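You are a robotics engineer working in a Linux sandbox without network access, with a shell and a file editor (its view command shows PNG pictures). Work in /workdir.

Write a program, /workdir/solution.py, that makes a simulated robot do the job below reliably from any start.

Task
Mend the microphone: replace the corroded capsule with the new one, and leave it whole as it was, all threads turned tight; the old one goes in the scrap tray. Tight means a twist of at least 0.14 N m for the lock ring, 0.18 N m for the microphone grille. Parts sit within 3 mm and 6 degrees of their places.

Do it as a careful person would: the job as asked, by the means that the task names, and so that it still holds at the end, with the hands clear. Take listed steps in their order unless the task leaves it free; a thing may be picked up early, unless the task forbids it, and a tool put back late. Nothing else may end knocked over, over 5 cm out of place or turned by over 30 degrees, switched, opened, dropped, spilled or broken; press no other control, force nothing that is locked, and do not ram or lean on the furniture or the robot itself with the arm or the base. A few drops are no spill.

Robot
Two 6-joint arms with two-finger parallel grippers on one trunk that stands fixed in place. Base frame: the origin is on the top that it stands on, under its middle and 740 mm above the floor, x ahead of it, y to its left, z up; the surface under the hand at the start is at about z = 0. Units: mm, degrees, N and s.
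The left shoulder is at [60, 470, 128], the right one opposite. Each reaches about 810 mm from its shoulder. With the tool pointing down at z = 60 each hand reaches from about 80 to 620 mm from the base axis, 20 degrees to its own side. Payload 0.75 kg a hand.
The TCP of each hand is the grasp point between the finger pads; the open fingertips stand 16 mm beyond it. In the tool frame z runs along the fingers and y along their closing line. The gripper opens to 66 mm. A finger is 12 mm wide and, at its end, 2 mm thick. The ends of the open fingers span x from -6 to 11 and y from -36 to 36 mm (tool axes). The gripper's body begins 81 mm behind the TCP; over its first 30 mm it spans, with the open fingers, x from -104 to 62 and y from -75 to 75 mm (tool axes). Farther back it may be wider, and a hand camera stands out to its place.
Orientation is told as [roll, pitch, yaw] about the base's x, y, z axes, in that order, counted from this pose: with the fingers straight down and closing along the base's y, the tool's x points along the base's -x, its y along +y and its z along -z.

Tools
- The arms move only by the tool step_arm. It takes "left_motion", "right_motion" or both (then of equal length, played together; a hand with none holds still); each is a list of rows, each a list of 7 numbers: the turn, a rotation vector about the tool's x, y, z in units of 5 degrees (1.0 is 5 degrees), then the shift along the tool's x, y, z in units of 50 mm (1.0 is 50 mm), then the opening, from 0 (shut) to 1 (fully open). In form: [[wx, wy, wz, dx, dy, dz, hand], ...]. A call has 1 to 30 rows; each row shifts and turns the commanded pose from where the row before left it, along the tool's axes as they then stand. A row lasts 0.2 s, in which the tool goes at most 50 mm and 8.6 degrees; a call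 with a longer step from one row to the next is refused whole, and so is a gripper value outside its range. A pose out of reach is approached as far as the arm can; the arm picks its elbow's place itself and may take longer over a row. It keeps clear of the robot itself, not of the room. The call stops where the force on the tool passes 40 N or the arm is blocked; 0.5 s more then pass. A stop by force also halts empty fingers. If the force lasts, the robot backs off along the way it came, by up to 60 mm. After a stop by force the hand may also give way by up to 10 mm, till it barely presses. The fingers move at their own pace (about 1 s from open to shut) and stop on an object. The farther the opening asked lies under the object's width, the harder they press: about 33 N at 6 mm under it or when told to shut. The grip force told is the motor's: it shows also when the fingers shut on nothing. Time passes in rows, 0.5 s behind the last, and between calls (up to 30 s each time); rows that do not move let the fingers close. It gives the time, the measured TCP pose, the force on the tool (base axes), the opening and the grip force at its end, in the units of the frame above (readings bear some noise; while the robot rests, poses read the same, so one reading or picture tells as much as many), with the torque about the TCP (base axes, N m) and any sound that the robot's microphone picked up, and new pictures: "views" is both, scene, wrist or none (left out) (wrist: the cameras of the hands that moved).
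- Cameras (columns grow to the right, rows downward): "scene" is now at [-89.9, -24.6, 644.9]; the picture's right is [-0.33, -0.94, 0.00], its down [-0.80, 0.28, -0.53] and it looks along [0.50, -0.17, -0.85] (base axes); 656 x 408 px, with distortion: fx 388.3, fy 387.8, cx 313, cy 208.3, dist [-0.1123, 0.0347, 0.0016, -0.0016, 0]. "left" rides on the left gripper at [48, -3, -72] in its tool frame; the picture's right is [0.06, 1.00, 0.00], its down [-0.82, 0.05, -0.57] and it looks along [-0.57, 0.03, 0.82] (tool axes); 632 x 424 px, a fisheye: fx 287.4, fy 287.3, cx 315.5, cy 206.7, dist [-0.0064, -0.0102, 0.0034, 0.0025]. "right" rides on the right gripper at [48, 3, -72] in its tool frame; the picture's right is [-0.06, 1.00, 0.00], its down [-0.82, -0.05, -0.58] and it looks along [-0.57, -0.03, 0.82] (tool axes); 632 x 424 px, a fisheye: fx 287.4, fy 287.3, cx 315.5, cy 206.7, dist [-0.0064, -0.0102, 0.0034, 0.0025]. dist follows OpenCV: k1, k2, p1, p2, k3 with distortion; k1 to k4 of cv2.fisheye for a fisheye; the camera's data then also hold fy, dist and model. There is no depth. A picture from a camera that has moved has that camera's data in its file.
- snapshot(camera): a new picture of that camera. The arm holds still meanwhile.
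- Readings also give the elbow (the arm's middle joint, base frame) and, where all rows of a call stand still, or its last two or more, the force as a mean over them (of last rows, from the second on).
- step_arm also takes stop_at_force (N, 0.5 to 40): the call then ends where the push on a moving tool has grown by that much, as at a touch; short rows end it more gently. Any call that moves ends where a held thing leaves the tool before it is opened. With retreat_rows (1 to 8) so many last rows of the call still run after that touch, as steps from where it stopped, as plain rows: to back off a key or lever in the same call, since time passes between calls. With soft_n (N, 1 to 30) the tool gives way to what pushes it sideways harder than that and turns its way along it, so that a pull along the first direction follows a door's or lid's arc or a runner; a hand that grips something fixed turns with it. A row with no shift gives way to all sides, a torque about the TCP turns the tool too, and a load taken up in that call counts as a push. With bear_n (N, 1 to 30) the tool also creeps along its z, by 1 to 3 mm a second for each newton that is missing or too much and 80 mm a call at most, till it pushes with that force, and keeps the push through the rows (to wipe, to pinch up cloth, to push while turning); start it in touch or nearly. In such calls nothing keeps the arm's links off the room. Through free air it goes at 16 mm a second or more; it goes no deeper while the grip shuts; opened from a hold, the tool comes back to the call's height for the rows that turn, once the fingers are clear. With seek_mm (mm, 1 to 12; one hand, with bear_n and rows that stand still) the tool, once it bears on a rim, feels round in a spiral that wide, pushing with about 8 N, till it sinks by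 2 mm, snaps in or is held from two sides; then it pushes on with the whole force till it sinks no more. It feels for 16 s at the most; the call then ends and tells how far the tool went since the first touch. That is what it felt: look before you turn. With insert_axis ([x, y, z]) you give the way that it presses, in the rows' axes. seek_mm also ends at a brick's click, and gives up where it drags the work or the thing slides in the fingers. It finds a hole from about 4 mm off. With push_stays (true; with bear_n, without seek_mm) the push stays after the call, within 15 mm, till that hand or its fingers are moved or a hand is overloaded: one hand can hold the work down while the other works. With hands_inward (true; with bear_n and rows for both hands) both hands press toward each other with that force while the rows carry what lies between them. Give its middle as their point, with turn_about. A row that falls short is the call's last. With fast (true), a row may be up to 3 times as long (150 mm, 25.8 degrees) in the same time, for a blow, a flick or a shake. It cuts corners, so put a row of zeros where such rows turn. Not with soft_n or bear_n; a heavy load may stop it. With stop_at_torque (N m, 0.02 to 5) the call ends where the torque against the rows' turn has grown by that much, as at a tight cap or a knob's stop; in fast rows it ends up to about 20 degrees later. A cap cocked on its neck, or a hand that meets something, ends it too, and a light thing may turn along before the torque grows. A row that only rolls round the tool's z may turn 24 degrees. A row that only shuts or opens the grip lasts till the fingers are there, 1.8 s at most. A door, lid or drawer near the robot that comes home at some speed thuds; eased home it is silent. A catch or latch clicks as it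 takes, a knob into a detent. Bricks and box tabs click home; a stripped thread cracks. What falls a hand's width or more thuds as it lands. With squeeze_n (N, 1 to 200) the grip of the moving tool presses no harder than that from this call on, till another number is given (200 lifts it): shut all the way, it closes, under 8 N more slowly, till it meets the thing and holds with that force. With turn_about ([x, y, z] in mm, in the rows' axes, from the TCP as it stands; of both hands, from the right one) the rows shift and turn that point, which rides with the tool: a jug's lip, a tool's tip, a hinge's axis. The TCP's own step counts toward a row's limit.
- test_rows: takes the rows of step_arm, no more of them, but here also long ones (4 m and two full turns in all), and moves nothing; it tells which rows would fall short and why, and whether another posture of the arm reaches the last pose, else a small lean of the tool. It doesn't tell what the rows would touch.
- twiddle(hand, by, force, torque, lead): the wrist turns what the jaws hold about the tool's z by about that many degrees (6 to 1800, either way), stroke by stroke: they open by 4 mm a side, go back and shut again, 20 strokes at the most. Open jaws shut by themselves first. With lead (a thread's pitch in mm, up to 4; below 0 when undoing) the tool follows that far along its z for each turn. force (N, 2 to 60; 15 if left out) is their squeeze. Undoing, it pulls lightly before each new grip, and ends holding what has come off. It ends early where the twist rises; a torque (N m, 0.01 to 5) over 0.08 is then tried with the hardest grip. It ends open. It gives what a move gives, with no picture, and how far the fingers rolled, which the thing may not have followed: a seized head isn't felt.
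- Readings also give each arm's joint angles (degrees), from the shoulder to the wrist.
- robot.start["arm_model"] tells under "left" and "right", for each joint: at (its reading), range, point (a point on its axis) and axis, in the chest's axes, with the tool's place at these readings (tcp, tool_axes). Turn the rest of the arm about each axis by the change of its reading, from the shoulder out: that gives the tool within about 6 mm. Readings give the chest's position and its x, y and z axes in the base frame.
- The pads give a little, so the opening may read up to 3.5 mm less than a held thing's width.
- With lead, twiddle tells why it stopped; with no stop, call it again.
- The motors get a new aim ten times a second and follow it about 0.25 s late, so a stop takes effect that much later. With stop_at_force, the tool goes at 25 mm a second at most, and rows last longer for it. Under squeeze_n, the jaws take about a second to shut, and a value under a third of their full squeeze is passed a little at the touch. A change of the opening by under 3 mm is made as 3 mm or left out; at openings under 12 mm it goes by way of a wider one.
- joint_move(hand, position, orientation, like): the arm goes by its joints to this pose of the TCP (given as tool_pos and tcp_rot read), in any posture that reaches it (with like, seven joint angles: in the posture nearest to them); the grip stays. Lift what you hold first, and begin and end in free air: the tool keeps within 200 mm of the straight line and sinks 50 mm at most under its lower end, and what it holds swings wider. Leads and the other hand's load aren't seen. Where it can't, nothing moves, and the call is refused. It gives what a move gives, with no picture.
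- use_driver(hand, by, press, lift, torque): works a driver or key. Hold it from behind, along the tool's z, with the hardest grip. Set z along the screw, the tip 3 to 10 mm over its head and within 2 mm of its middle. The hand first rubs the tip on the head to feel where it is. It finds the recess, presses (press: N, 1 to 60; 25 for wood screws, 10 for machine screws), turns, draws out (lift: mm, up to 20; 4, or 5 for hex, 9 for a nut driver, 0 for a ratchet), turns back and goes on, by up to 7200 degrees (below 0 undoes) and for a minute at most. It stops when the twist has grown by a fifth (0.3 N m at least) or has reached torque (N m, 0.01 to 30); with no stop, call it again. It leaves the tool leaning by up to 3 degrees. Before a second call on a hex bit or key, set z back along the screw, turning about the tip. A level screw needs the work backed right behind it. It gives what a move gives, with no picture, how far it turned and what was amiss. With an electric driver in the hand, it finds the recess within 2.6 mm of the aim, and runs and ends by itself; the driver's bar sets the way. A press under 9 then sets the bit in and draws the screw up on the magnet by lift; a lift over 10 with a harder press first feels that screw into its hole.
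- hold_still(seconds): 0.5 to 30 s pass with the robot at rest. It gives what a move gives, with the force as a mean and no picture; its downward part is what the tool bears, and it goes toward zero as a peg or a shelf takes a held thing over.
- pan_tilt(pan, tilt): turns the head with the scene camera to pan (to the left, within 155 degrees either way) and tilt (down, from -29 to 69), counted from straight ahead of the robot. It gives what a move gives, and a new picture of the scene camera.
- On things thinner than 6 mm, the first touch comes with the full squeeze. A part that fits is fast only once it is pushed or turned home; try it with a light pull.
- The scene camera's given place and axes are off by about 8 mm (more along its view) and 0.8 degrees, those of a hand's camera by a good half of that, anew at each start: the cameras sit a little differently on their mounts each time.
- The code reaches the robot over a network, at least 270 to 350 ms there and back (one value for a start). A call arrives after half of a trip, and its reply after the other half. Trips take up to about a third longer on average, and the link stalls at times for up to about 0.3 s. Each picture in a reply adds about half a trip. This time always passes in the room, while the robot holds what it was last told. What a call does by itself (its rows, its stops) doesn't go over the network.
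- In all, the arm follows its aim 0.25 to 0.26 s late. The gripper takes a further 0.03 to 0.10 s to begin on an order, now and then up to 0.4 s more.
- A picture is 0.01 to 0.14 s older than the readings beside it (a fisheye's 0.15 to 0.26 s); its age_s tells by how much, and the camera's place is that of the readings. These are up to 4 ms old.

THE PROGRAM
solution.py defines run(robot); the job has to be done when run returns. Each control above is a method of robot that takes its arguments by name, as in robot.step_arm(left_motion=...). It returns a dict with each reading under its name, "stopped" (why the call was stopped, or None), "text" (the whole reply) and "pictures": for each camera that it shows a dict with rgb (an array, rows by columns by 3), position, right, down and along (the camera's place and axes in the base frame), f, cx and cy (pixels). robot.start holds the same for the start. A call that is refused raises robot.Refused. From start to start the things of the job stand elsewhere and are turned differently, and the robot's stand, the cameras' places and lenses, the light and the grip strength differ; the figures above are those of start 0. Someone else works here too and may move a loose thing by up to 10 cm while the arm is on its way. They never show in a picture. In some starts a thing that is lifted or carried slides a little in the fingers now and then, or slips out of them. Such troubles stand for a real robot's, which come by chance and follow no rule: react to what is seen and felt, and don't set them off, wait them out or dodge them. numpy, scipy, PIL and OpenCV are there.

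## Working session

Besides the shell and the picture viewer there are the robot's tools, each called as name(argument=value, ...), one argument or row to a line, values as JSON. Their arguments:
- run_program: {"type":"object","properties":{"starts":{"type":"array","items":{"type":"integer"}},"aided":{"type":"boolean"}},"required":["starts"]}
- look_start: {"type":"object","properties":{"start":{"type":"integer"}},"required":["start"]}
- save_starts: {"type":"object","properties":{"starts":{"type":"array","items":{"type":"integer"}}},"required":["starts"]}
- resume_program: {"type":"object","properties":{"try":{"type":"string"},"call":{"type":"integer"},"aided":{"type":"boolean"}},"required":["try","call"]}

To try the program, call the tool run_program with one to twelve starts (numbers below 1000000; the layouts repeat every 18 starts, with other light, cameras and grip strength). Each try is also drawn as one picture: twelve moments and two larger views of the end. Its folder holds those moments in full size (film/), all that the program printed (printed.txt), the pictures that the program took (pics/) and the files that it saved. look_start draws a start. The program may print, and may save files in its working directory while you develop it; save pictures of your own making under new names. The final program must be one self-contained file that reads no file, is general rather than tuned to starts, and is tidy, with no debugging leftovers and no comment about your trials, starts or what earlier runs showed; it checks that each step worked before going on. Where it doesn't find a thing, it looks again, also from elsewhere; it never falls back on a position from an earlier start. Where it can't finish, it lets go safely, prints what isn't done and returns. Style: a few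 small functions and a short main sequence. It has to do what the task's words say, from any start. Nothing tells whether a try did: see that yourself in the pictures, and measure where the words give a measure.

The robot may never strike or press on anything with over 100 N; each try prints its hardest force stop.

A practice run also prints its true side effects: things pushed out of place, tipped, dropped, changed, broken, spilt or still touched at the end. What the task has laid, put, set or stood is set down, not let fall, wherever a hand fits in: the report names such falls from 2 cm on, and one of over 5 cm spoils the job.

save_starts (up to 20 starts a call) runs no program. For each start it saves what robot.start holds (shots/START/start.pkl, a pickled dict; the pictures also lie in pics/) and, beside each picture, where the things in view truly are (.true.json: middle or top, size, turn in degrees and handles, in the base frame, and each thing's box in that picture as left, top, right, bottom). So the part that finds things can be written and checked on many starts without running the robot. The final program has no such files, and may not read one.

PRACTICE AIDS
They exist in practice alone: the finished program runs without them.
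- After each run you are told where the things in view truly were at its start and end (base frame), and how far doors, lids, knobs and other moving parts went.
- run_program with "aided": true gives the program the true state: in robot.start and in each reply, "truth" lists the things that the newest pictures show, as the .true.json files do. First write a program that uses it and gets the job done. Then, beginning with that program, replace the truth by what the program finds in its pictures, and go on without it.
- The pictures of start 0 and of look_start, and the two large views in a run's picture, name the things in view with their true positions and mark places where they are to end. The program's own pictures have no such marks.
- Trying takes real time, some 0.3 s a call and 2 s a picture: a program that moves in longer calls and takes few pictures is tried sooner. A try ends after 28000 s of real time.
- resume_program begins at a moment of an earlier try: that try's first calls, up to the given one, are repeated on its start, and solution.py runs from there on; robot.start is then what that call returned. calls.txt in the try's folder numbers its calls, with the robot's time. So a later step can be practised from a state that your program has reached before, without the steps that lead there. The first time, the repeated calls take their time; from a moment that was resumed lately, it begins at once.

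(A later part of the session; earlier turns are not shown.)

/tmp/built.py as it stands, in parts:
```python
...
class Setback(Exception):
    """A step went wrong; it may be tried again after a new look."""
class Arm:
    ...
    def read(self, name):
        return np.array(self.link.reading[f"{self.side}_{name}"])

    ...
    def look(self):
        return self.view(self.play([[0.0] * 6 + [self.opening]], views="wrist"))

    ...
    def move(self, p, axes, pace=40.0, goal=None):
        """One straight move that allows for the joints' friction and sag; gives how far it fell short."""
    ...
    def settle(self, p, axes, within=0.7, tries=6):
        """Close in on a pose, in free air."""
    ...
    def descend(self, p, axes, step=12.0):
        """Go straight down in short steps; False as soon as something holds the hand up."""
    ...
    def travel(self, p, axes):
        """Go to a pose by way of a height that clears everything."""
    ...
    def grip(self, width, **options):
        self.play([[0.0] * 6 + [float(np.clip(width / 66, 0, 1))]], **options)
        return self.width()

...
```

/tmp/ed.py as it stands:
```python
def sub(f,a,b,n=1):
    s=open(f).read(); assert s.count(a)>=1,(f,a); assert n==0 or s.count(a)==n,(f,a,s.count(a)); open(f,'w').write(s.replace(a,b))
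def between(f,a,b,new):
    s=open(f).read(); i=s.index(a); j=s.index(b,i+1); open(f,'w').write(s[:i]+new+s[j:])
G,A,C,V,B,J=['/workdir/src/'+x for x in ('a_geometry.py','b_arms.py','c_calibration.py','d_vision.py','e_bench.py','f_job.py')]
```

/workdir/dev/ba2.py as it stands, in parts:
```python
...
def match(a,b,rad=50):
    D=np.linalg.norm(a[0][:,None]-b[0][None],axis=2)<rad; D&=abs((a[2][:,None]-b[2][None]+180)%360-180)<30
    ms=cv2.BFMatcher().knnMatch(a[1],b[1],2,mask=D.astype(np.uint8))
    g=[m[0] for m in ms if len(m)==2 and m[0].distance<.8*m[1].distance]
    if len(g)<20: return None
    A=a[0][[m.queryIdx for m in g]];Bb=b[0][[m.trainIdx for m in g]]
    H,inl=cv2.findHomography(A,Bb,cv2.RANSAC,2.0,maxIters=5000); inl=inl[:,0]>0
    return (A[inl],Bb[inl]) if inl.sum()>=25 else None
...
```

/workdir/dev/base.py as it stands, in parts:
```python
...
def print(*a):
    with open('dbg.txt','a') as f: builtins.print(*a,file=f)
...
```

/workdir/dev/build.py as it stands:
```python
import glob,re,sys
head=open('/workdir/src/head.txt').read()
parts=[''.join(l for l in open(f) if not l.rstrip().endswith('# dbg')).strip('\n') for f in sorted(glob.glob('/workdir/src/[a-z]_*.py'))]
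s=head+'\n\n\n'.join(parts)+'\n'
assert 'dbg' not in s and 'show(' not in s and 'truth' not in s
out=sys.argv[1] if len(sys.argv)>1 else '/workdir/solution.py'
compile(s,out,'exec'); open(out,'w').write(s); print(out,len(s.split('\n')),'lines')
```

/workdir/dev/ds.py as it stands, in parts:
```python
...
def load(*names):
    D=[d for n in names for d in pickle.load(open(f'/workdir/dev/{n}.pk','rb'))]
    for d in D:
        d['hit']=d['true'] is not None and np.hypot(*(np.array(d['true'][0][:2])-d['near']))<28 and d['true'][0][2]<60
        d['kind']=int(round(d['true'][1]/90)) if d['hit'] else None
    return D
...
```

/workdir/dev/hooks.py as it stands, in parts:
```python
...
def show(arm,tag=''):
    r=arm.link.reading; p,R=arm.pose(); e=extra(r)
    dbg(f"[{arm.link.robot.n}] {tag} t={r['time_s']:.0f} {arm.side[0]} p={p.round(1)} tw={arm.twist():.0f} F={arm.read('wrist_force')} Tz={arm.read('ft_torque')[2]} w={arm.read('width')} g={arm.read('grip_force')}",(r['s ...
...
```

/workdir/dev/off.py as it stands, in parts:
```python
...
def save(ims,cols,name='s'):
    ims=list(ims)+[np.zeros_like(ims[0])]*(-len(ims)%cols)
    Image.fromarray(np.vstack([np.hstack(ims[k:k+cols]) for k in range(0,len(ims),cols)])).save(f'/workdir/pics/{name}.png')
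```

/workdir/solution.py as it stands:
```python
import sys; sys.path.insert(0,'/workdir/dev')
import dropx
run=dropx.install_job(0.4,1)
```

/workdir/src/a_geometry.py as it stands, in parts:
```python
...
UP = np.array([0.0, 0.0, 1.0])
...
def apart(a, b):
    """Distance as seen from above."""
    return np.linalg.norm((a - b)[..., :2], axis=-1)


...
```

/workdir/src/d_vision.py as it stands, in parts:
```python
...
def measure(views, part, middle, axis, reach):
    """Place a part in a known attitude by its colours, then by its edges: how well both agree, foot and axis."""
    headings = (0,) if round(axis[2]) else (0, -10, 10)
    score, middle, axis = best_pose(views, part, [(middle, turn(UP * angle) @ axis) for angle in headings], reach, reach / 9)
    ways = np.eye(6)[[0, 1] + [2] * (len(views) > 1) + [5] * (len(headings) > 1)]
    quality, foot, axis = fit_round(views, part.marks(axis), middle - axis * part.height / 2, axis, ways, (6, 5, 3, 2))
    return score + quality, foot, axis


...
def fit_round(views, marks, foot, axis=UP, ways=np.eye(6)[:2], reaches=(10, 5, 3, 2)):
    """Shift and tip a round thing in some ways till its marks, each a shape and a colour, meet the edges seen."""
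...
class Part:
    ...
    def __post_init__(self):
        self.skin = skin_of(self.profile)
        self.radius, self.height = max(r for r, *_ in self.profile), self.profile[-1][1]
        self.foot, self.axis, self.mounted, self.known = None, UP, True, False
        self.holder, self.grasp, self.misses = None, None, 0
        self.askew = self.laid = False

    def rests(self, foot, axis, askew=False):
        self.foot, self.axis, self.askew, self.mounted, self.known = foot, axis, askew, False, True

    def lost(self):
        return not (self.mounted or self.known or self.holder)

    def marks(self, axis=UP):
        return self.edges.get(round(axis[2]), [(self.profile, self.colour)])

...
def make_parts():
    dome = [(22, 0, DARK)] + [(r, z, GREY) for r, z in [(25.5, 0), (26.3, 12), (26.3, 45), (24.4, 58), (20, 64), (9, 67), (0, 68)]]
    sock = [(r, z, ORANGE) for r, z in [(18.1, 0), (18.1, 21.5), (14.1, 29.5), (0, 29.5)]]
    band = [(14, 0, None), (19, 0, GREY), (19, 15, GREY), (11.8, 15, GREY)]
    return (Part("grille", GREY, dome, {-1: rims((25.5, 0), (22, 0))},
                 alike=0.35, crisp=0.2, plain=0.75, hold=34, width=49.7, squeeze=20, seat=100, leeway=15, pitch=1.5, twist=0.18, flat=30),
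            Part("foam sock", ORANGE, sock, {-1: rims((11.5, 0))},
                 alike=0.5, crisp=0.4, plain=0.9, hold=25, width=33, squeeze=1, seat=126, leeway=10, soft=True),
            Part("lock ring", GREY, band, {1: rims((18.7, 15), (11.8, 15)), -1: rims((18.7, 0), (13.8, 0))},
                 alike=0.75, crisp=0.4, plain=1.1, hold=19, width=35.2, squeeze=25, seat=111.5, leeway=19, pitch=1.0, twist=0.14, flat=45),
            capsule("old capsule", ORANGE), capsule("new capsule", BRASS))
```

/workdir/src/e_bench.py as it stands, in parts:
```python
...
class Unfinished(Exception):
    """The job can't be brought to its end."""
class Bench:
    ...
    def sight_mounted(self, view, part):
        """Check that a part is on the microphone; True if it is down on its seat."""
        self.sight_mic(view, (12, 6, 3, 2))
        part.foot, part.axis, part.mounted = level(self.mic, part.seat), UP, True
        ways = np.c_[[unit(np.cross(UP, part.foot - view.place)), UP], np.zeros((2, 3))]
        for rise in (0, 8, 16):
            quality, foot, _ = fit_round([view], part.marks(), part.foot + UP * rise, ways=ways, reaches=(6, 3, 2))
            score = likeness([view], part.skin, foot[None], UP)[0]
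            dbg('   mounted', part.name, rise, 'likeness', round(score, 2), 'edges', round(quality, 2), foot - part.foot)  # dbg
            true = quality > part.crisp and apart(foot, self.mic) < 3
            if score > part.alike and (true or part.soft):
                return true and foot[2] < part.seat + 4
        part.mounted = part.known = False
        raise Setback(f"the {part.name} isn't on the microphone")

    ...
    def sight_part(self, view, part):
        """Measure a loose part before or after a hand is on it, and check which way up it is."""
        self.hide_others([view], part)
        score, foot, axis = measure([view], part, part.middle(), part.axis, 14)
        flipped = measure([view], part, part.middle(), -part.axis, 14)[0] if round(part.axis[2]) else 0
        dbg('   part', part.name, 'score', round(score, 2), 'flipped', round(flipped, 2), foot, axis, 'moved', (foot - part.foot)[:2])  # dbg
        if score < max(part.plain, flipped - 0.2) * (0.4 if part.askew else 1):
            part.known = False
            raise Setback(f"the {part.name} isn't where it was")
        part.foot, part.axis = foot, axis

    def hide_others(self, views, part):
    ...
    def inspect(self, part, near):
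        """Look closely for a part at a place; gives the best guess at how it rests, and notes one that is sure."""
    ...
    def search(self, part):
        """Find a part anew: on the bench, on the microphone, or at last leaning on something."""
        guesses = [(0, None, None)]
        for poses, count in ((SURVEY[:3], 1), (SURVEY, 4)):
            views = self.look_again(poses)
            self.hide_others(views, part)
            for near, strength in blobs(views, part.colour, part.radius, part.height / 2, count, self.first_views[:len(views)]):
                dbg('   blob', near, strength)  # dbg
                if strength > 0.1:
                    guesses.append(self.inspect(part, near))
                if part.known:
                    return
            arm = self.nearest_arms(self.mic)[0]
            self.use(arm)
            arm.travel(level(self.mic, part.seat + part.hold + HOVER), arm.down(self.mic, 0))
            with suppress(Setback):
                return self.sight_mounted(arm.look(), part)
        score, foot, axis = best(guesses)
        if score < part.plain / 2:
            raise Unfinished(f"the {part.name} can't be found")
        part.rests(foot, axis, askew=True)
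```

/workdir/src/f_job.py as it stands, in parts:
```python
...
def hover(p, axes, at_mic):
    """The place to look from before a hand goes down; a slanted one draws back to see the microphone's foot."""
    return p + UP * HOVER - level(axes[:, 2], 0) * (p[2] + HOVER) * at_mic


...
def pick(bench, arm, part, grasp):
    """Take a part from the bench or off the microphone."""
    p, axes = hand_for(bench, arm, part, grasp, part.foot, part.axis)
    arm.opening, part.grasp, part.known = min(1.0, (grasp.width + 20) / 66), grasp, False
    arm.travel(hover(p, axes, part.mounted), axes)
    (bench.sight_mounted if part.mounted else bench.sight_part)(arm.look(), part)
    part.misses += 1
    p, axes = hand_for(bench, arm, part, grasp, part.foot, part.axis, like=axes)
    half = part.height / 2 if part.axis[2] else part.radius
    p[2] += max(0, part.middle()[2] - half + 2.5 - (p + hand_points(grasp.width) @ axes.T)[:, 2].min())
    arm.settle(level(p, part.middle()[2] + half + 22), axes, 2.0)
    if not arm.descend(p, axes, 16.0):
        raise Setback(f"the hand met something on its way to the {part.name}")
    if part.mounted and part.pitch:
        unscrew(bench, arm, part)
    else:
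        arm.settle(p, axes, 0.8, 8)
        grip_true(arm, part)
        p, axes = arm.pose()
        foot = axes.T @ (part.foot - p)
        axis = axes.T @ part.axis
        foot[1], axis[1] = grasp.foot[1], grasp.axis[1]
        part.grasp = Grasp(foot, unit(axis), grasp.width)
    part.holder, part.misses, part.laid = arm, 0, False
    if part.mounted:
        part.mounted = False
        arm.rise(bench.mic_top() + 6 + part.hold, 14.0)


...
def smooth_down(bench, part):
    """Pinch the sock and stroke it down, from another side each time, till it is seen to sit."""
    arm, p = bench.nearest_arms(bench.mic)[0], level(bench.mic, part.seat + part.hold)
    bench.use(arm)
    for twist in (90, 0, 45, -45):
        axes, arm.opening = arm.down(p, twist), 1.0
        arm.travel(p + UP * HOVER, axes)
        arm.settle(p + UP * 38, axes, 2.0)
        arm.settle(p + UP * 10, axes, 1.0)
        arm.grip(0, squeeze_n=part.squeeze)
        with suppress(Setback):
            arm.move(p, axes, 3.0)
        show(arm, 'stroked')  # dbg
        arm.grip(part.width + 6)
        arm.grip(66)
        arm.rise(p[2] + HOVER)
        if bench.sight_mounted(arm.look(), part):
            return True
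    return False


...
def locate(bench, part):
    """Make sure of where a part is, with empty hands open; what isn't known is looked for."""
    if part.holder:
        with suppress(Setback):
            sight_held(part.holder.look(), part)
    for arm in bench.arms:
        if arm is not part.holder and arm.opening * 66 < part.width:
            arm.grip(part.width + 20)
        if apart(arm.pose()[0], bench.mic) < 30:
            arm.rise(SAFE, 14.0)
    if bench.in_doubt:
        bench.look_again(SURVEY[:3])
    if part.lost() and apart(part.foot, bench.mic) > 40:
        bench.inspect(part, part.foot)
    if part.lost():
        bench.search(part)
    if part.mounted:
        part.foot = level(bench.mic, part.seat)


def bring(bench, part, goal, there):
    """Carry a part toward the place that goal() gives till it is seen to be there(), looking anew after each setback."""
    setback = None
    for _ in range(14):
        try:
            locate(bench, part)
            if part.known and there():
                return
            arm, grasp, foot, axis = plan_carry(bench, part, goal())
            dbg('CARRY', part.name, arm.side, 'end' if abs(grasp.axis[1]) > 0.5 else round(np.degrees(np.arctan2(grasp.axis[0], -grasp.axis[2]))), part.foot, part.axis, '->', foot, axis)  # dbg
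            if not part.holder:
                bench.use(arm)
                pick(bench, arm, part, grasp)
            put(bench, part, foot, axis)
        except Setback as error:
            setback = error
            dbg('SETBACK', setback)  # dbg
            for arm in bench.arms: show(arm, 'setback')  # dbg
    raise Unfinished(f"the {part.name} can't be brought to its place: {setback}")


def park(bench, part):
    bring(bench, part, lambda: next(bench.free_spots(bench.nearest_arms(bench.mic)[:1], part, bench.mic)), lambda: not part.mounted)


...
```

```bash
cd /workdir; grep -h -A3 "SETBACK.*left the tool\|SETBACK.*slipped" runs/0[2-3]*/dbg.txt | cut -c1-220 | head -90; ls runs | cut -d_ -f1 | uniq -c | tail -15
```

```text
SETBACK the foam sock slipped out
[320] setback t=593 r p=[  98.4 -168.5   23. ] tw=-4 F=[0.4 0.6 3.1] Tz=-0.05 w=28.9 g=11.0  
      [321] 364_right M[266,-10,60]-68 N[267,-10,127]168 F[101,-168,15]-63 R[266,-10,119]-47 G[151,-84,34]18 O[227,-193,22]-73
fixtures [264.  -8.   0.] 0.7243239 [ 228. -196.    0.] 0.8527123
--
SETBACK the foam sock slipped out
[351] setback t=658 r p=[  99.2 -168.4   23.7] tw=-3 F=[0.1 0.8 1.6] Tz=-0.05 w=30.0 g=3.0  
      [352] 397_right M[266,-10,60]-68 N[267,-10,127]168 F[101,-169,15]-64 G[151,-84,34]18 O[227,-193,22]-73
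fixtures [264.  -8.   0.] 0.7269907 [ 228. -196.    0.] 0.8491439
--
SETBACK the foam sock slipped out
[570] setback t=1122 r p=[  94.4 -169.5   23. ] tw=-4 F=[-0.7  0.1  3.3] Tz=-0.04 w=28.1 g=1.6  
      [571] 627_right M[266,-10,60]-68 N[267,-10,127]168 F[97,-170,15]-67 G[151,-84,34]18 O[227,-193,22]-73
fixtures [264.  -8.   0.] 0.7227042 [ 228. -196.    0.] 0.8483165
--
SETBACK the foam sock slipped out
[602] setback t=1190 r p=[  93.4 -170.3   24.2] tw=-3 F=[0.5 0.4 1.3] Tz=-0.02 w=28.9 g=2.9  
      [603] 660_right M[266,-10,60]-68 N[267,-10,127]168 F[96,-167,16]-75/3 G[151,-84,34]18 O[227,-193,22]-73
END calls 605 sim 1196.3 cpu 33
--
SETBACK the foam sock slipped out
[269] setback t=507 l p=[284.  207.6  30.7] tw=1 F=[ 1.9 -2.1  2.3] Tz=0.03 w=28.1 g=3.0  
      [270] 311_left M[207,54,60]-135 N[208,55,127]152 F[287,208,24]-114 G[96,141,34]-89 O[251,-133,22]-137
fixtures [204.  52.   0.] 0.8110142 [ 240. -136.    0.] 0.8273712
--
SETBACK a move was stopped: stopped in row 1 (right hand): the held thing left the tool; the commanded pose is now the measured one
[319] setback t=601 r p=[207.8 -64.2 148.6] tw=1 F=[-0.1  0.4  2. ] Tz=0.02 w=32.6 g=32.7 stopped in row 1 (right hand): the held thing left the tool; 
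      [320] 366_right M[216,-64,60]-103 N[216,-64,127]-84 F[216,-65,146]-92/3 R[216,-64,119]-103 G[115,-163,34]0 O[230,-233,22]-117
fixtures [208. -60.   0.] 0.5437957 [ 216. -244.    0.] 0.54478234
--
SETBACK a move was stopped: stopped in row 1 (right hand): the held thing left the tool; the commanded pose is now the measured one
[412] setback t=778 l p=[228.6 333.5 261. ] tw=-34 F=[0.3 0.1 0.2] Tz=0.02 w=40.7 g=0.1 stopped in row 1 (right hand): the held thing left the tool; 
[412] setback t=778 r p=[  96.  -171.4   23.7] tw=-3 F=[0.1 2.1 0.6] Tz=-0.06 w=33.1 g=0.6 stopped in row 1 (right hand): the held thing left the tool; 
      [413] 462_right M[276,-8,60]-76 N[276,-8,127]-142 F[99,-167,15]-77 G[147,-79,34]10 O[227,-193,22]-86
--
SETBACK a move was stopped: stopped in row 1 (left hand): the held thing left the tool; the commanded pose is now the measured one
[459] setback t=866 l p=[318.2  88.4  24. ] tw=-60 F=[ 1.5 -0.8 -0.1] Tz=-0.04 w=32.7 g=0.8 stopped in row 1 (left hand): the held thing left the tool;  
[459] setback t=866 r p=[ 230.4 -329.3  257.7] tw=31 F=[ 0.8 -0.1  1.7] Tz=0.01 w=54.0 g=0.1 stopped in row 1 (left hand): the held thing left the tool;  
      [460] 511_left M[276,-8,60]-76 N[276,-9,127]-142 F[324,78,15]-102 R[276,-8,119]-141 G[147,-79,34]10 O[227,-193,22]-86
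--
SETBACK a move was stopped: stopped in row 1 (left hand): the held thing left the tool; the commanded pose is now the measured one
[284] setback t=523 l p=[283.4 210.1  31.4] tw=1 F=[-1.1  0.1 -2.1] Tz=0.02 w=32.7 g=1.5 stopped in row 1 (left hand): the held thing left the tool;  
[284] setback t=523 r p=[ 225.5 -337.1  262. ] tw=30 F=[ 0.  -0.5 -0.1] Tz=-0.01 w=40.6 g=0.0 stopped in row 1 (left hand): the held thing left the tool;  
      [285] 328_left M[211,51,60]-126 N[211,51,127]164 F[287,210,24]-103 G[95,140,34]-85 O[252,-133,22]-140
--
SETBACK a move was stopped: stopped in row 1 (left hand): the held thing left the tool; the commanded pose is now the measured one
[311] setback t=552 l p=[277.3 177.   31.2] tw=1 F=[ 0.  -0.3 -1.9] Tz=-0.04 w=33.4 g=0.1 stopped in row 1 (left hand): the held thing left the tool;  
[311] setback t=552 r p=[ 228.7 -332.4  263.3] tw=29 F=[ 0.4 -0.6  0.2] Tz=0.0 w=40.6 g=0.0 stopped in row 1 (left hand): the held thing left the tool;  
      [312] 355_left M[196,12,60]-80 N[195,12,127]-117 F[277,178,24]-60 G[107,121,34]-26 O[246,-182,22]-87
--
SETBACK a move was stopped: stopped in row 1 (left hand): the held thing left the tool; the commanded pose is now the measured one
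[316] setback t=563 l p=[232.3 252.5  31.5] tw=-0 F=[0.  1.4 0.5] Tz=-0.01 w=33.7 g=1.5 stopped in row 1 (left hand): the held thing left the tool;  
[316] setback t=563 r p=[ 226.1 -332.3  262.6] tw=33 F=[ 0.6 -0.2 -0.5] Tz=-0.02 w=40.7 g=0.1 stopped in row 1 (left hand): the held thing left the tool;  
      [317] 361_left M[177,0,60]-68 N[177,0,127]71 F[234,250,24]-53 G[285,158,43]-6 O[268,-174,22]-87
--
SETBACK the foam sock slipped out
[312] setback t=552 l p=[170.8  12.8 210.4] tw=-2 F=[  2.4 -10.8   2.7] Tz=0.0 w=32.7 g=0.1  
[312] setback t=552 r p=[ 228.3 -333.5  261.9] tw=29 F=[-0.2 -0.5  0.8] Tz=-0.01 w=40.8 g=0.0  
fixtures [172.  16.   0.] 0.8634242 [ 228. -184.    0.] 0.81295204
--
SETBACK a move was stopped: stopped in row 1 (left hand): the held thing left the tool; the commanded pose is now the measured one
[345] setback t=618 l p=[240.  216.2  33. ] tw=64 F=[-0.5  1.8 -0.9] Tz=0.01 w=32.4 g=1.7 stopped in row 1 (left hand): the held thing left the tool;  
[345] setback t=618 r p=[ 229.1 -332.6  261.9] tw=29 F=[ 1.3 -0.1 -0.2] Tz=0.03 w=40.8 g=0.0 stopped in row 1 (left hand): the held thing left the tool;  
      [346] 392_left M[172,16,60]-118 N[172,16,127]-123 F[241,218,27]-83/90 G[121,154,34]-74 O[229,-182,22]-129
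--
SETBACK a move was stopped: stopped in row 1 (left hand): the held thing left the tool; the commanded pose is now the measured one
[367] setback t=652 l p=[262.  228.9  40.5] tw=136 F=[ 1.2 -0.7  1.6] Tz=0.01 w=32.9 g=1.5 stopped in row 1 (left hand): the held thing left the tool;  
[367] setback t=652 r p=[ 229.3 -332.3  262. ] tw=29 F=[-0.2  0.4  0.1] Tz=0.02 w=40.8 g=0.0 stopped in row 1 (left hand): the held thing left the tool;  
      [368] 415_left M[172,16,60]-118 N[172,16,127]-123 F[268,227,28]-115/88 G[121,154,34]-74 O[229,-182,22]-129
--
SETBACK a move was stopped: stopped in row 6 (right hand): the held thing left the tool; the commanded pose is now the measured one
[90] setback t=179 l p=[225.1 329.8 259.8] tw=-31 F=[ 0.1 -0.3 -0.3] Tz=0.02 w=66.0 g=0.1 stopped in row 6 (right hand): the held thing left the tool; ['heard: thud']
[90] setback t=179 r p=[ 297.7 -248.7  203. ] tw=3 F=[1.2 0.6 1.7] Tz=-0.02 w=33.0 g=0.1 stopped in row 6 (right hand): the held thing left the tool; ['heard: thud']
      [91] 114_right M[300,-15,60]-75 N[109,209,12]49/96 F[296,-164,18]163/90 G[159,-47,34]-25
--
SETBACK a move was stopped: stopped in row 1 (right hand): the held thing left the tool; the commanded pose is now the measured one
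[185] setback t=370 l p=[228.3 330.3 260.5] tw=-32 F=[-0.1  0.   0.1] Tz=0.02 w=66.0 g=0.0 stopped in row 1 (right hand): the held thing left the tool; 
[185] setback t=370 r p=[ 295.4 -242.5   46.9] tw=2 F=[0.  0.8 0.6] Tz=0.01 w=32.3 g=0.5 stopped in row 1 (right hand): the held thing left the tool; 
      [186] 222_right M[300,-15,60]-75 N[109,209,12]49/96 F[299,-240,29]-103/180 R[300,-15,119]-75 G[159,-47,34]-25 O[300,-15,127]-75
--
SETBACK a move was stopped: stopped in row 1 (right hand): the held thing left the tool; the commanded pose is now the measured one
[299] setback t=543 l p=[230.5 329.5 258.9] tw=-32 F=[-0.1 -0.1  0.1] Tz=-0.02 w=66.0 g=0.0 stopped in row 1 (right hand): the held thing left the tool; 
[299] setback t=543 r p=[294.2 -43.5  26.6] tw=-17 F=[2.  2.9 0.8] Tz=0.03 w=32.2 g=0.1 stopped in row 1 (right hand): the held thing left the tool; 
      [300] 344_right M[152,-82,60]-86 N[152,-82,127]37 F[292,-41,20]-109/1 G[290,-137,34]-46 O[145,-229,22]-106
--
SETBACK a move was stopped: stopped in row 9 (right hand): the held thing left the tool; the commanded pose is now the measured one
[68] setback t=143 l p=[221.5 332.2 259.8] tw=-31 F=[-0.3 -0.3 -0.2] Tz=0.03 w=66.1 g=0.1 stopped in row 9 (right hand): the held thing left the tool; ['heard: thud']
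[68] setback t=143 r p=[209.1 -40.2 199.3] tw=95 F=[-0.7 -3.2 -2. ] Tz=0.0 w=12.2 g=0.1 stopped in row 9 (right hand): the held thing left the tool; ['heard: thud']
      [69] 088_right M[270,-6,60]-70 N[91,113,18]-179 F[271,-6,141]-69 R[270,-6,119]-70 G[160,65,26]-136/90
--
      2 023
      4 024
      1 025
     12 026
      1 027
      1 028
      1 029
      1 030
      1 031
      1 032
     12 033
      8 034
     10 035
      8 037
     10 038
```

```bash
cd /workdir; python - <<'E'
import re,glob,numpy as np
from collections import defaultdict
D=defaultdict(list)
for f in glob.glob('runs/03[3-8]_*/dbg.txt'):
    for l in open(f):
        m=re.match(r'\s+mounted (.+) (\d+) likeness (\S+) edges (\S+) \[(.*)\]',l)
        if m: D[m[1]].append([float(m[2]),float(m[3]),float(m[4])]+[float(x) for x in m[5].replace(',',' ').split()])
al={'grille':(.35,.2),'foam sock':(.5,.4),'lock ring':(.75,.4),'old capsule':(.1,.4),'new capsule':(.1,.4)}
for k,v in D.items():
    v=np.array(v); ok=(v[:,1]>al[k][0])&(v[:,2]>al[k][1])&(np.hypot(v[:,3],v[:,4])<3)
    print(k,ok.sum(),'z',np.percentile(v[ok,5],[0,2,10,50,90,98,100]).round(1),'edges',np.percentile(v[ok,2],[0,2,10,50]).round(2),'like',np.percentile(v[ok,1],[0,2,10,50]).round(2))
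E
```

```text
grille 81 z [-18.3  -0.4   0.1   1.1   2.3   4.2   4.6] edges [0.28 0.31 0.39 0.48] like [0.44 0.48 0.51 0.61]
foam sock 77 z [-4.3 -2.8 -1.8 -0.3  0.8  2.3 10.8] edges [0.42 0.53 0.7  0.89] like [0.73 0.73 0.78 0.82]
lock ring 86 z [-4.7 -1.8 -0.5  0.6  2.7  3.1  3.7] edges [0.41 0.57 0.62 0.67] like [0.81 0.86 0.89 0.94]
old capsule 36 z [-2.2 -2.1 -1.4 -0.1  1.4  2.   2. ] edges [0.56 0.57 0.58 0.76] like [0.18 0.19 0.21 0.3 ]
new capsule 30 z [-2.  -2.  -1.8  0.4  1.8  2.6  3.2] edges [0.48 0.48 0.54 1.  ] like [0.23 0.25 0.27 0.32]
```

```bash
cd /workdir; python - <<'E'
import re,glob
for f in sorted(glob.glob('runs/0[23][0-9]_*/dbg.txt')):
    L=open(f).read().split('\n'); carry=''
    for i,l in enumerate(L):
        if l.startswith('CARRY'): carry=l
        if 'setback' in l and 'thud' in l and 'left the tool' in l:
            side=re.search(r'\((l|r)\w+ hand',l)[1]
            if f' {side} p=' in l: print(f.split('/')[1],re.search(r'p=\[.*?\]',l)[0],re.sub(r' +',' ',carry[6:120]))
E
grep -n "grille.*-18\.\|lock ring.*-4\.7\|foam sock.* -4\.3\]" runs/03[3-8]_*/dbg.txt | grep mounted | cut -c1-170
```

```text
026_start6 p=[ 297.7 -248.7  203. ] foam sock right 0 [297.86 -16.46 126. ] [0. 0. 1.] -> [ 300. -248. 0.] [0. 0. 1.]
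033_start0 p=[209.1 -40.2 199.3] grille right 0 [272. -8. 100.] [0. 0. 1.] -> [144. -80. 0.] [0. 0. 1.]
037_start1001 p=[211.8   7.8 209.2] foam sock left 0 [209.63 6.82 126. ] [0. 0. 1.] -> [280. 168. 8.5] [0. 0. 1.]
runs/035_start25/dbg.txt:49:   mounted grille 8 likeness 0.74 edges 0.42 [  2.71   0.14 -18.31]
runs/038_start45/dbg.txt:281:   mounted lock ring 0 likeness 0.81 edges 0.41 [ 1.17 -0.33 -4.73]
```

```bash
cd /workdir; cp -r src /tmp/src_038; python - <<'E'
exec(open('/tmp/ed.py').read())
# 1, 3
sub(V,"alike=0.75, crisp=0.4, plain=1.1,","alike=0.75, crisp=0.48, plain=0.75,")
sub(B,"true = quality > part.crisp and apart(foot, self.mic) < 3\n","true = quality > part.crisp and apart(foot, self.mic) < 3 and foot[2] > part.seat - 4.5\n")
# 2
sub(V,"        self.askew = self.laid = False\n","        self.askew = self.laid = self.inspected = False\n")
sub(V,"        self.foot, self.axis, self.askew, self.mounted, self.known = foot, axis, askew, False, True\n",
"        self.foot, self.axis, self.askew, self.mounted = foot, axis, askew, False\n        self.known = self.inspected = True\n")
sub(B,"""        if score < max(part.plain, flipped - 0.2) * (0.4 if part.askew else 1):
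            part.known = False
            raise Setback(f"the {part.name} isn't where it was")
        part.foot, part.axis = foot, axis
""","""        if score > max(part.plain, flipped - 0.2):
            part.foot, part.axis = foot, axis
        elif score < 0.4 * part.plain or not part.inspected:
            part.known = False
            raise Setback(f"the {part.name} isn't where it was")
""")
sub(J,"""    arm.opening, part.grasp, part.known = min(1.0, (grasp.width + 20) / 66), grasp, False
    arm.travel(hover(p, axes, part.mounted), axes)
    (bench.sight_mounted if part.mounted else bench.sight_part)(arm.look(), part)
    part.misses += 1
""","""    arm.opening, part.grasp, part.known, part.misses = min(1.0, (grasp.width + 20) / 66), grasp, False, part.misses + 1
    arm.travel(hover(p, axes, part.mounted), axes)
    (bench.sight_mounted if part.mounted else bench.sight_part)(arm.look(), part)
""")
sub(J,"    part.holder, part.misses, part.laid = arm, 0, False\n","    part.holder, part.misses = arm, 0\n    part.laid = part.inspected = False\n")
# 6
sub(V,"""    quality, foot, axis = fit_round(views, part.marks(axis), middle - axis * part.height / 2, axis, ways, (6, 5, 3, 2))
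    return score + quality, foot, axis
""","""    rough = middle - axis * part.height / 2
    quality, foot, fine = fit_round(views, part.marks(axis), rough, axis, ways, (6, 5, 3, 2))
    return (score + quality, foot, fine) if np.linalg.norm(foot - rough) < 15 else (score, rough, axis)
""")
# 1b, 4
sub(B,'''        """Find a part anew: on the bench, on the microphone, or at last leaning on something."""''','''        """Look for a part anew: on the bench, on the microphone, or at last leaning on something."""''')
sub(B,"""                if strength > 0.1:
                    guesses.append(self.inspect(part, near))
                if part.known:
                    return
""","""                guess = strength > 0.1 and self.inspect(part, near)
                if part.known:
                    return
                guesses += [guess] if strength > 0.25 else []
""")
sub(B,"""        if score < part.plain / 2:
            raise Unfinished(f"the {part.name} can't be found")
        part.rests(foot, axis, askew=True)
""","""        if score > part.plain / 2:
            part.rests(foot, axis, askew=True)
""")
sub(J,"""    if part.lost():
        bench.search(part)
    if part.mounted:
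""","""    if part.lost():
        bench.search(part)
    if part.lost():
        with suppress(Setback):
            smooth_down(bench, part)
    if part.lost():
        bench.search(part)
    if part.lost():
        raise Unfinished(f"the {part.name} can't be found")
    if part.mounted:
""")
sub(J,'''"""Pinch the sock and stroke it down, from another side each time, till it is seen to sit."""''','''"""Pinch a part that hangs on the microphone and stroke it down, from another side each time, till it is seen to sit."""''')
sub(J,"""        arm.settle(p + UP * 10, axes, 1.0)
        arm.grip(0, squeeze_n=part.squeeze)
        with suppress(Setback):
            arm.move(p, axes, 3.0)
        show(arm, 'stroked')  # dbg
        arm.grip(part.width + 6)
""","""        with suppress(Setback):
            if arm.descend(p + UP * 10, axes, 15.0):
                arm.settle(p + UP * 10, axes, 1.0)
                arm.grip(0, squeeze_n=1)
                arm.move(p, axes, 3.0)
                show(arm, 'stroked')  # dbg
                arm.grip(part.width + 6)
""")
sub(J,"lambda: not part.mounted)","\n          lambda: not (part.mounted or part.askew))")
sub(J,"bench.mic)), \n","bench.mic)),\n")
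# 5
sub(J,"""    setback = None
    for _ in range(14):
        try:
            locate(bench, part)
            if part.known and there():
                return
""","""    setback = None
    for tries_left in range(14, -1, -1):
        try:
            locate(bench, part)
            if part.known and there():
                return
            if not tries_left:
                break
""")
E
grep -n "setback\|DROP\|SETBACK\|CARRY\|blob\|inspect\|mounted" runs/038_start39/dbg.txt | cut -c1-150 | tail -32; sed -n 1,60p dev/hooks.py
```

```text
82:   mounted lock ring 8 likeness 1.0 edges 0.26 [-0.42 -0.09  8.78]
83:   mounted lock ring 16 likeness 0.43 edges 0.22 [ 0.09  0.02 22.64]
85:   blob [ 92. 272.   0.] 0.12672162
91:   inspect lock ring [ 92. 272.   0.] -> 0.12 [ 86.59 263.8    1.5 ] [0. 0. 1.]
92:   blob [388. 312.   0.] 0.11235313
98:   inspect lock ring [388. 312.   0.] -> 0.65 [376.34 310.74  10.4 ] [ 1. -0.  0.]
99:   blob [380. 212.   0.] 0.10779172
105:   inspect lock ring [380. 212.   0.] -> 0.59 [380.79 216.49   4.06] [0. 0. 1.]
106:   blob [404.  92.   0.] 0.10590896
112:   inspect lock ring [404.  92.   0.] -> 0.46 [402.88  91.12 -16.11] [0. 0. 1.]
115:   mounted lock ring 0 likeness 0.99 edges 0.31 [-0.32 -0.07  7.57]
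116:   mounted lock ring 8 likeness 0.99 edges 0.26 [-0.22 -0.05  9.27]
117:   mounted lock ring 16 likeness 0.5 edges 0.25 [-0.01 -0.   22.41]
118:CARRY old capsule right 0 [150.93  36.42 109.  ] [0. 0. 1.] -> [ 180. -136.    4.] [0. 0. 1.]
121:   mounted old capsule 0 likeness 0.15 edges 0.26 [ 0.27 -0.07 -0.73]
122:   mounted old capsule 8 likeness 0.14 edges 0.26 [ 0.11 -0.03 -1.17]
123:   mounted old capsule 16 likeness 0.05 edges 0.21 [ 2.19 -0.53 19.55]
124:SETBACK the old capsule isn't on the microphone
125:[250] setback t=499 l p=[231.2 332.8 259.6] tw=-32 F=[ 0.4 -2.3  0. ] Tz=-0.02 w=55.1 g=0.0  
126:[250] setback t=499 r p=[152.4  38.4 207.4] tw=1 F=[1.6 5.5 0.3] Tz=-0.06 w=41.0 g=0.0  
128:   blob [120. 160.   0.] 0.19168799
134:   inspect old capsule [120. 160.   0.] -> -0.15 [ 93.94 131.03  42.08] [ 0.  0. -1.]
137:   mounted old capsule 0 likeness 0.21 edges 0.38 [ 0.05  0.01 -0.49]
138:   mounted old capsule 8 likeness 0.2 edges 0.22 [0.7  0.15 9.8 ]
139:   mounted old capsule 16 likeness 0.18 edges 0.27 [-0.69 -0.15  9.75]
141:   blob [120. 160.   0.] 0.09070687
142:   blob [260. 136.   0.] 0.07477946
143:   blob [108. 216.   0.] 0.07454225
144:   blob [124. 188.   0.] 0.07210571
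147:   mounted old capsule 0 likeness 0.24 edges 0.34 [-0.18 -0.05 -0.88]
148:   mounted old capsule 8 likeness 0.2 edges 0.23 [2.13 0.56 9.24]
149:   mounted old capsule 16 likeness 0.19 edges 0.2 [-0.6  -0.16 10.02]
from harness import *
import harness
TRUE={'grille':'grille','foam sock':'foam','lock ring':'ring','old capsule':'corroded','new capsule':'new caps'}
def brief(dev):
    out=[]
    for t in dev.truth or []:
        for k,n in (('desk','M'),('grille','G'),('foam','F'),('ring','R'),('corr','O'),('new cap','N')):
            if k in t['name'] and 'centre' in t: out.append(f"{n}{[round(x) for x in t['centre']]}{t.get('yaw'):.0f}"+(f"/{t['tilt']}" if t.get('tilt') else ''))
    return ' '.join(out).replace(', ',',')
def show(arm,tag=''):
    r=arm.link.reading; p,R=arm.pose(); e=extra(r)
    dbg(f"[{arm.link.robot.n}] {tag} t={r['time_s']:.0f} {arm.side[0]} p={p.round(1)} tw={arm.twist():.0f} F={arm.read('wrist_force')} Tz={arm.read('ft_torque')[2]} w={arm.read('width')} g={arm.read('grip_force')}",(r['stopped'] or '')[:60],[x[:70] for x in e if 'commanded pose is now' not in x] or '')
def truth_in_hand(view,part):
    return ''
def probe(bench,view,part):
    pass
```

```bash
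cd /workdir; python dev/build.py; python -m pyflakes solution.py 2>&1 | head
```

```text
/workdir/solution.py 1335 lines
python3.13: No module named pyflakes
```

run_program(
  starts=[2000,2001],
)

```text
start 2000: the program ran to its end; ended at 550 s after 303 calls; force stops 0; side effects: mic capsule on the floor; picture: runs/039_start2000/film.png
truly, at the start (base frame, mm): desk microphone middle [176.0, 15.0, 60.0], turned -108.0 degrees; new capsule middle [225.0, 170.0, 29.0], turned -90.0 degrees; microphone grille middle [176.0, 15.0, 134.0], turned -108.0 degrees; scrap tray top [229.0, -184.0, 4.0], turned -71.0 degrees; microphone board middle [285.0, 220.0, 11.0], turned -90.0 degrees; scrap tray middle [229.0, -184.0, 15.0], turned -71.0 degrees; microphone leaflet middle [571.0, -28.0, 133.0], turned -95.0 degrees; blue plug middle [449.0, 296.0, 15.0], turned 49.0 degrees; blue plug middle [487.0, 296.0, 15.0], turned 42.0 degrees; red plug middle [521.0, 296.0, 15.0], turned 42.0 degrees; teal t-shirt middle [522.0, -352.0, 44.0], its own corners (two of the hem, then the upper outer ends) [[428.0, -360.0, 4.0], [532.0, -333.0, 2.0], [441.0, -481.0, 12.0], [453.0, -293.0, 1.0]], the middle of its top edge [632.0, -384.0, 4.0], 12% lying open; red plug middle [559.0, 296.0, 15.0], turned 76.0 degrees; blue patch lead middle [468.0, 393.0, 11.0]; short lead board middle [540.0, 360.0, 5.0], turned -90.0 degrees; orange plug middle [593.0, 296.0, 15.0], turned 54.0 degrees; red patch lead middle [540.0, 392.0, 11.0]
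truly, at the end (base frame, mm): desk microphone middle [176.0, 15.0, 60.0], turned -108.0 degrees; foam sock middle [301.0, 208.0, 24.0], turned -75.0 degrees; lock ring middle [231.0, 258.0, 16.0], turned -73.0 degrees; microphone grille middle [121.0, 149.0, 34.0], turned -25.0 degrees; corroded capsule middle [233.0, -178.0, 22.0], turned -128.0 degrees; scrap tray top [229.0, -183.0, 4.0], turned -71.0 degrees; microphone board middle [285.0, 220.0, 11.0], turned -90.0 degrees; scrap tray middle [229.0, -183.0, 15.0], turned -71.0 degrees; blue plug middle [449.0, 296.0, 15.0], turned 49.0 degrees; blue patch lead middle [468.0, 393.0, 11.0]; blue plug middle [487.0, 296.0, 15.0], turned 42.0 degrees; teal t-shirt middle [522.0, -352.0, 44.0], its own corners (two of the hem, then the upper outer ends) [[428.0, -360.0, 4.0], [532.0, -333.0, 2.0], [441.0, -481.0, 12.0], [453.0, -293.0, 1.0]], the middle of its top edge [632.0, -384.0, 4.0], 12% lying open; red plug middle [521.0, 296.0, 15.0], turned 42.0 degrees; red patch lead middle [540.0, 392.0, 11.0]; short lead board middle [540.0, 360.0, 5.0], turned -90.0 degrees; red plug middle [559.0, 296.0, 15.0], turned 76.0 degrees
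Not done: the new capsule can't be found

start 2001: the program ran to its end; ended at 845 s after 482 calls; force stops 0; side effects: none; picture: runs/039_start2001/film.png
truly, at the start (base frame, mm): desk microphone middle [151.0, 39.0, 60.0], turned -67.0 degrees; new capsule middle [90.0, 269.0, 13.0], turned 51.0 degrees; microphone grille middle [151.0, 39.0, 134.0], turned -67.0 degrees; scrap tray top [178.0, -137.0, 4.0], turned -123.0 degrees; microphone board middle [235.0, 270.0, 11.0], turned -90.0 degrees; blue plug middle [399.0, 346.0, 15.0], turned 49.0 degrees; blue plug middle [437.0, 346.0, 15.0], turned 42.0 degrees; microphone leaflet middle [493.0, 40.0, 133.0], turned -81.0 degrees; teal t-shirt middle [472.0, -302.0, 44.0], its own corners (two of the hem, then the upper outer ends) [[378.0, -310.0, 4.0], [482.0, -283.0, 2.0], [391.0, -431.0, 12.0], [403.0, -243.0, 1.0]], the middle of its top edge [582.0, -334.0, 4.0], 12% lying open; red plug middle [471.0, 346.0, 15.0], turned 42.0 degrees; red plug middle [509.0, 346.0, 15.0], turned 76.0 degrees; blue patch lead middle [418.0, 443.0, 11.0]; orange plug middle [543.0, 346.0, 15.0], turned 54.0 degrees; short lead board middle [490.0, 410.0, 5.0], turned -90.0 degrees; red patch lead middle [490.0, 442.0, 11.0]; orange plug middle [581.0, 346.0, 15.0], turned 153.0 degrees
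truly, at the end (base frame, mm): desk microphone middle [148.0, 39.0, 60.0], turned -69.0 degrees; microphone grille middle [148.0, 39.0, 134.0], turned -22.0 degrees; corroded capsule middle [182.0, -136.0, 22.0], turned -77.0 degrees; scrap tray top [178.0, -137.0, 4.0], turned -123.0 degrees; microphone board middle [236.0, 270.0, 11.0], turned -90.0 degrees; blue plug middle [399.0, 346.0, 15.0], turned 49.0 degrees; scrap tray middle [178.0, -137.0, 15.0], turned -123.0 degrees; blue plug middle [437.0, 346.0, 15.0], turned 42.0 degrees; teal t-shirt middle [472.0, -302.0, 44.0], its own corners (two of the hem, then the upper outer ends) [[378.0, -310.0, 4.0], [482.0, -283.0, 2.0], [391.0, -431.0, 12.0], [403.0, -243.0, 1.0]], the middle of its top edge [582.0, -334.0, 4.0], 12% lying open; blue patch lead middle [418.0, 443.0, 11.0]; red plug middle [471.0, 346.0, 15.0], turned 42.0 degrees; short lead board middle [490.0, 410.0, 5.0], turned -90.0 degrees; red plug middle [509.0, 346.0, 15.0], turned 76.0 degrees; red patch lead middle [490.0, 442.0, 11.0]; orange plug middle [543.0, 346.0, 15.0], turned 54.0 degrees; microphone leaflet middle [493.0, 40.0, 133.0], turned -81.0 degrees
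Done: the new capsule is in, both threads are tight and the old capsule is in the scrap tray.
```

View /workdir/runs/039_start2000/film.png

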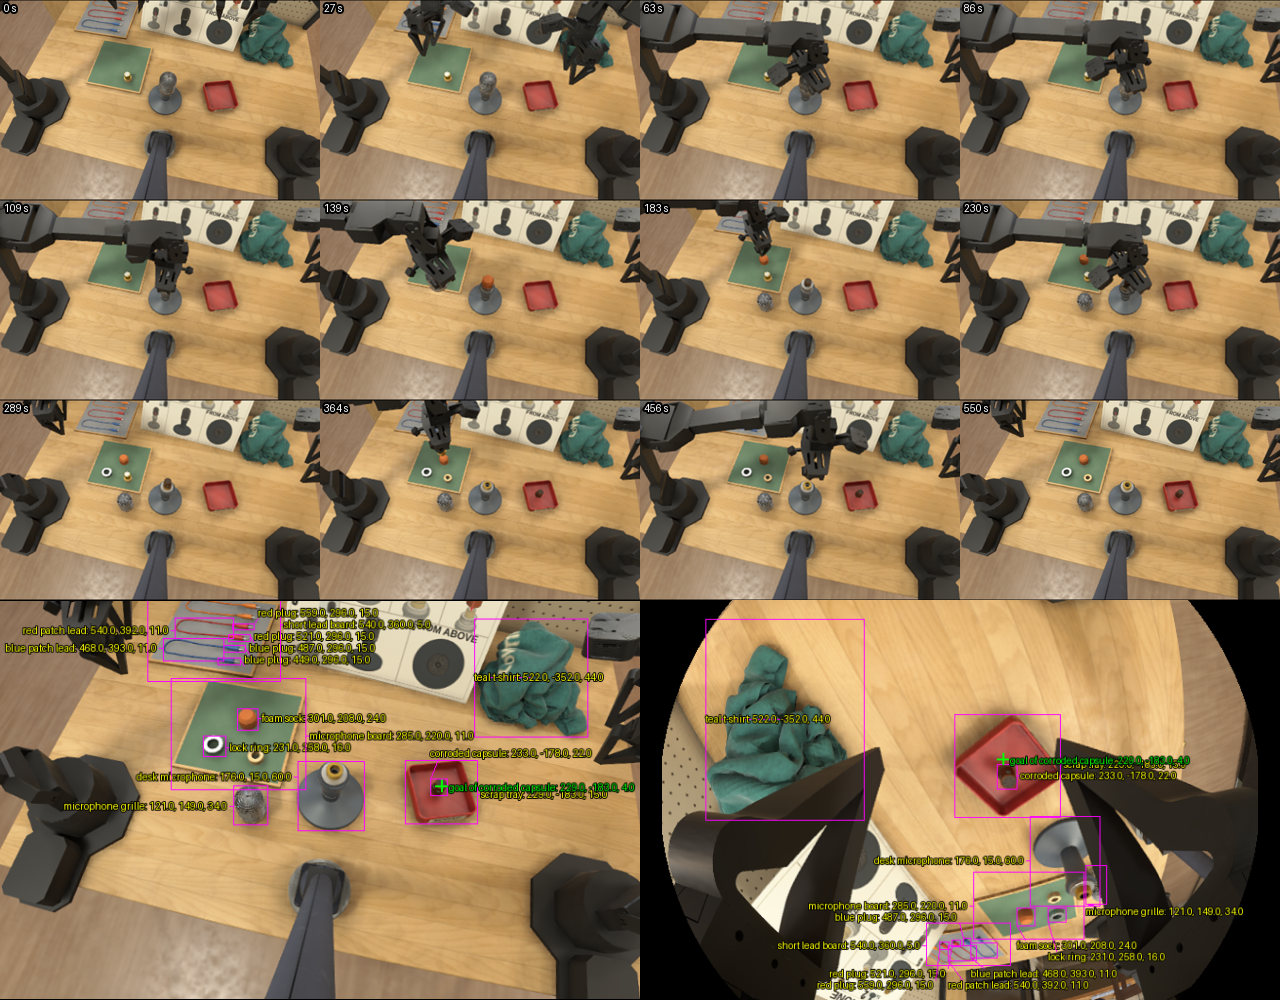

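```bash
cd /workdir; ls runs/039_start2000; grep -n -i "thud\|left the\|stopped" runs/039_start2000/calls.txt | cut -c1-250 | head; sed -n 195,225p runs/039_start2000/calls.txt | cut -c1-200; cat dev/calls.py
```

```text
calls.txt
film
film.png
pics
printed.txt
solution.py
195 351.4 s step_arm
196 353.0 s step_arm
197 354.0 s step_arm
198 355.5 s step_arm
199 356.7 s step_arm
200 357.9 s step_arm
201 359.0 s step_arm
202 360.0 s step_arm
203 361.6 s step_arm
204 363.8 s step_arm
205 365.6 s step_arm
206 366.7 s step_arm
207 368.3 s step_arm
208 369.3 s step_arm
209 370.4 s step_arm
210 371.4 s step_arm
211 372.4 s step_arm
212 373.4 s step_arm
213 374.6 s step_arm
214 376.0 s step_arm
215 377.4 s step_arm
216 378.6 s step_arm
217 380.1 s step_arm
218 381.5 s step_arm
219 382.5 s step_arm
220 383.9 s step_arm
221 385.9 s step_arm
222 387.6 s step_arm
223 388.6 s step_arm
224 391.4 s step_arm
225 392.8 s step_arm
import sys; sys.path.insert(0,'/workdir/dev')
from harness import *
log=read_log('/workdir/runs/'+sys.argv[1]); a,b=int(sys.argv[2]),int(sys.argv[3])
for i,(n,k,r) in enumerate(log):
    if a<=i<=b and 'left_tool_pos' in r:
        s='left' if 'left_motion' in k else 'right'; rows=np.array(k.get(s+'_motion',[[0]*7]))
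        print(i,r['time_s'],s[0],len(rows),(rows[:,:6].sum(0)*[5,5,5,50,50,50]).round(1),round(rows[-1,6],2),{x:y for x,y in k.items() if 'motion' not in x} or '',r[s+'_tool_pos'],'F',r[s+'_wrist_force'],'Tz',r[s+'_ft_torque'][2],'w',r[s+'_width'],r[s+'_grip_force'],extra(r) or '',[p['file'].split('/')[-1] for p in r['pictures'].values()] or '')
```

```bash
cd /workdir/runs/039_start2000; ls pics | grep png | awk 'NR>50' | tr '\n' ' '; ls film; python - <<'E'
import glob,json
for f in sorted(glob.glob('pics/*.json'))[55:75]:
    j=json.load(open(f)); print(f,[round(x) for x in j['position']],j.get('time_s'))
E
```

```text
264_right.png 266_left.png 266_right.png 268_left.png 268_right.png 273_left.png 276_left.png 276_right.png 278_left.png 278_right.png 280_left.png 280_right.png 283_left.png 283_right.png 285_left.png 285_right.png 287_left.png 287_right.png 289_left.png 289_right.png 291_left.png 291_right.png 293_left.png 293_right.png 298_left.png 309_left.png 313_left.png 313_right.png 315_left.png 315_right.png 317_left.png 317_right.png 320_left.png 323_left.png 323_right.png 326_left.png 326_right.png 328_left.png 328_right.png 330_left.png 330_right.png 332_left.png 332_right.png 334_left.png 334_right.png 336_left.png 336_right.png 338_left.png 338_right.png 341_left.png 341_right.png 344_left.png 00_0s.png
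01_27s.png
02_63s.png
03_86s.png
04_109s.png
05_139s.png
06_183s.png
07_230s.png
08_289s.png
09_364s.png
10_456s.png
11_550s.png
pics/273_left.json [161, 57, 280] None
pics/276_left.json [196, 270, 349] None
pics/276_right.json [194, -270, 349] None
pics/278_left.json [221, 178, 307] None
pics/278_right.json [223, -176, 310] None
pics/280_left.json [314, 182, 314] None
pics/280_right.json [314, -180, 312] None
pics/283_left.json [331, 331, 208] None
pics/283_right.json [328, -326, 207] None
pics/285_left.json [118, 320, 205] None
pics/285_right.json [114, -317, 208] None
pics/287_left.json [164, 198, 333] None
pics/287_right.json [165, -196, 332] None
pics/289_left.json [228, 236, 292] None
pics/289_right.json [228, -234, 292] None
pics/291_left.json [188, 318, 262] None
pics/291_right.json [186, -314, 262] None
pics/293_left.json [209, 272, 334] None
pics/293_right.json [207, -270, 331] None
pics/298_left.json [162, 57, 278] None
```

```bash
cd /workdir/runs/039_start2000; ls pics | grep png | awk 'NR>32 && NR<52' | tr '\n' ' '; python - <<'E'
import glob
from PIL import Image
fs=sorted(glob.glob('pics/*.png'))
sel=[f for f in fs if 225<=int(f[5:8])<=273 and 'scene' not in f][:12]
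print(sel)
W=Image.new('RGB',(632*3//2*1+0,424*2))
W=Image.new('RGB',(421*4,283*3))
for i,f in enumerate(sel): W.paste(Image.open(f).resize((421,283)),(421*(i%4),283*(i//4)))
W.save('/tmp/m.png')
E
sed -n 200,228p calls.txt | awk '{printf "%s:%s ",$1,$2}'
```

```text
127_left.png 134_left.png 148_left.png 155_left.png 166_left.png 175_left.png 182_left.png 189_left.png 194_right.png 207_right.png 214_right.png 220_left.png 224_left.png 229_left.png 233_left.png 243_left.png 261_left.png 264_left.png 264_right.png ['pics/229_left.png', 'pics/233_left.png', 'pics/243_left.png', 'pics/261_left.png', 'pics/264_left.png', 'pics/264_right.png', 'pics/266_left.png', 'pics/266_right.png', 'pics/268_left.png', 'pics/268_right.png', 'pics/273_left.png']
200:357.9 201:359.0 202:360.0 203:361.6 204:363.8 205:365.6 206:366.7 207:368.3 208:369.3 209:370.4 210:371.4 211:372.4 212:373.4 213:374.6 214:376.0 215:377.4 216:378.6 217:380.1 218:381.5 219:382.5 220:383.9 221:385.9 222:387.6 223:388.6 224:391.4 225:392.8 226:393.9 227:396.8 228:397.8 
```

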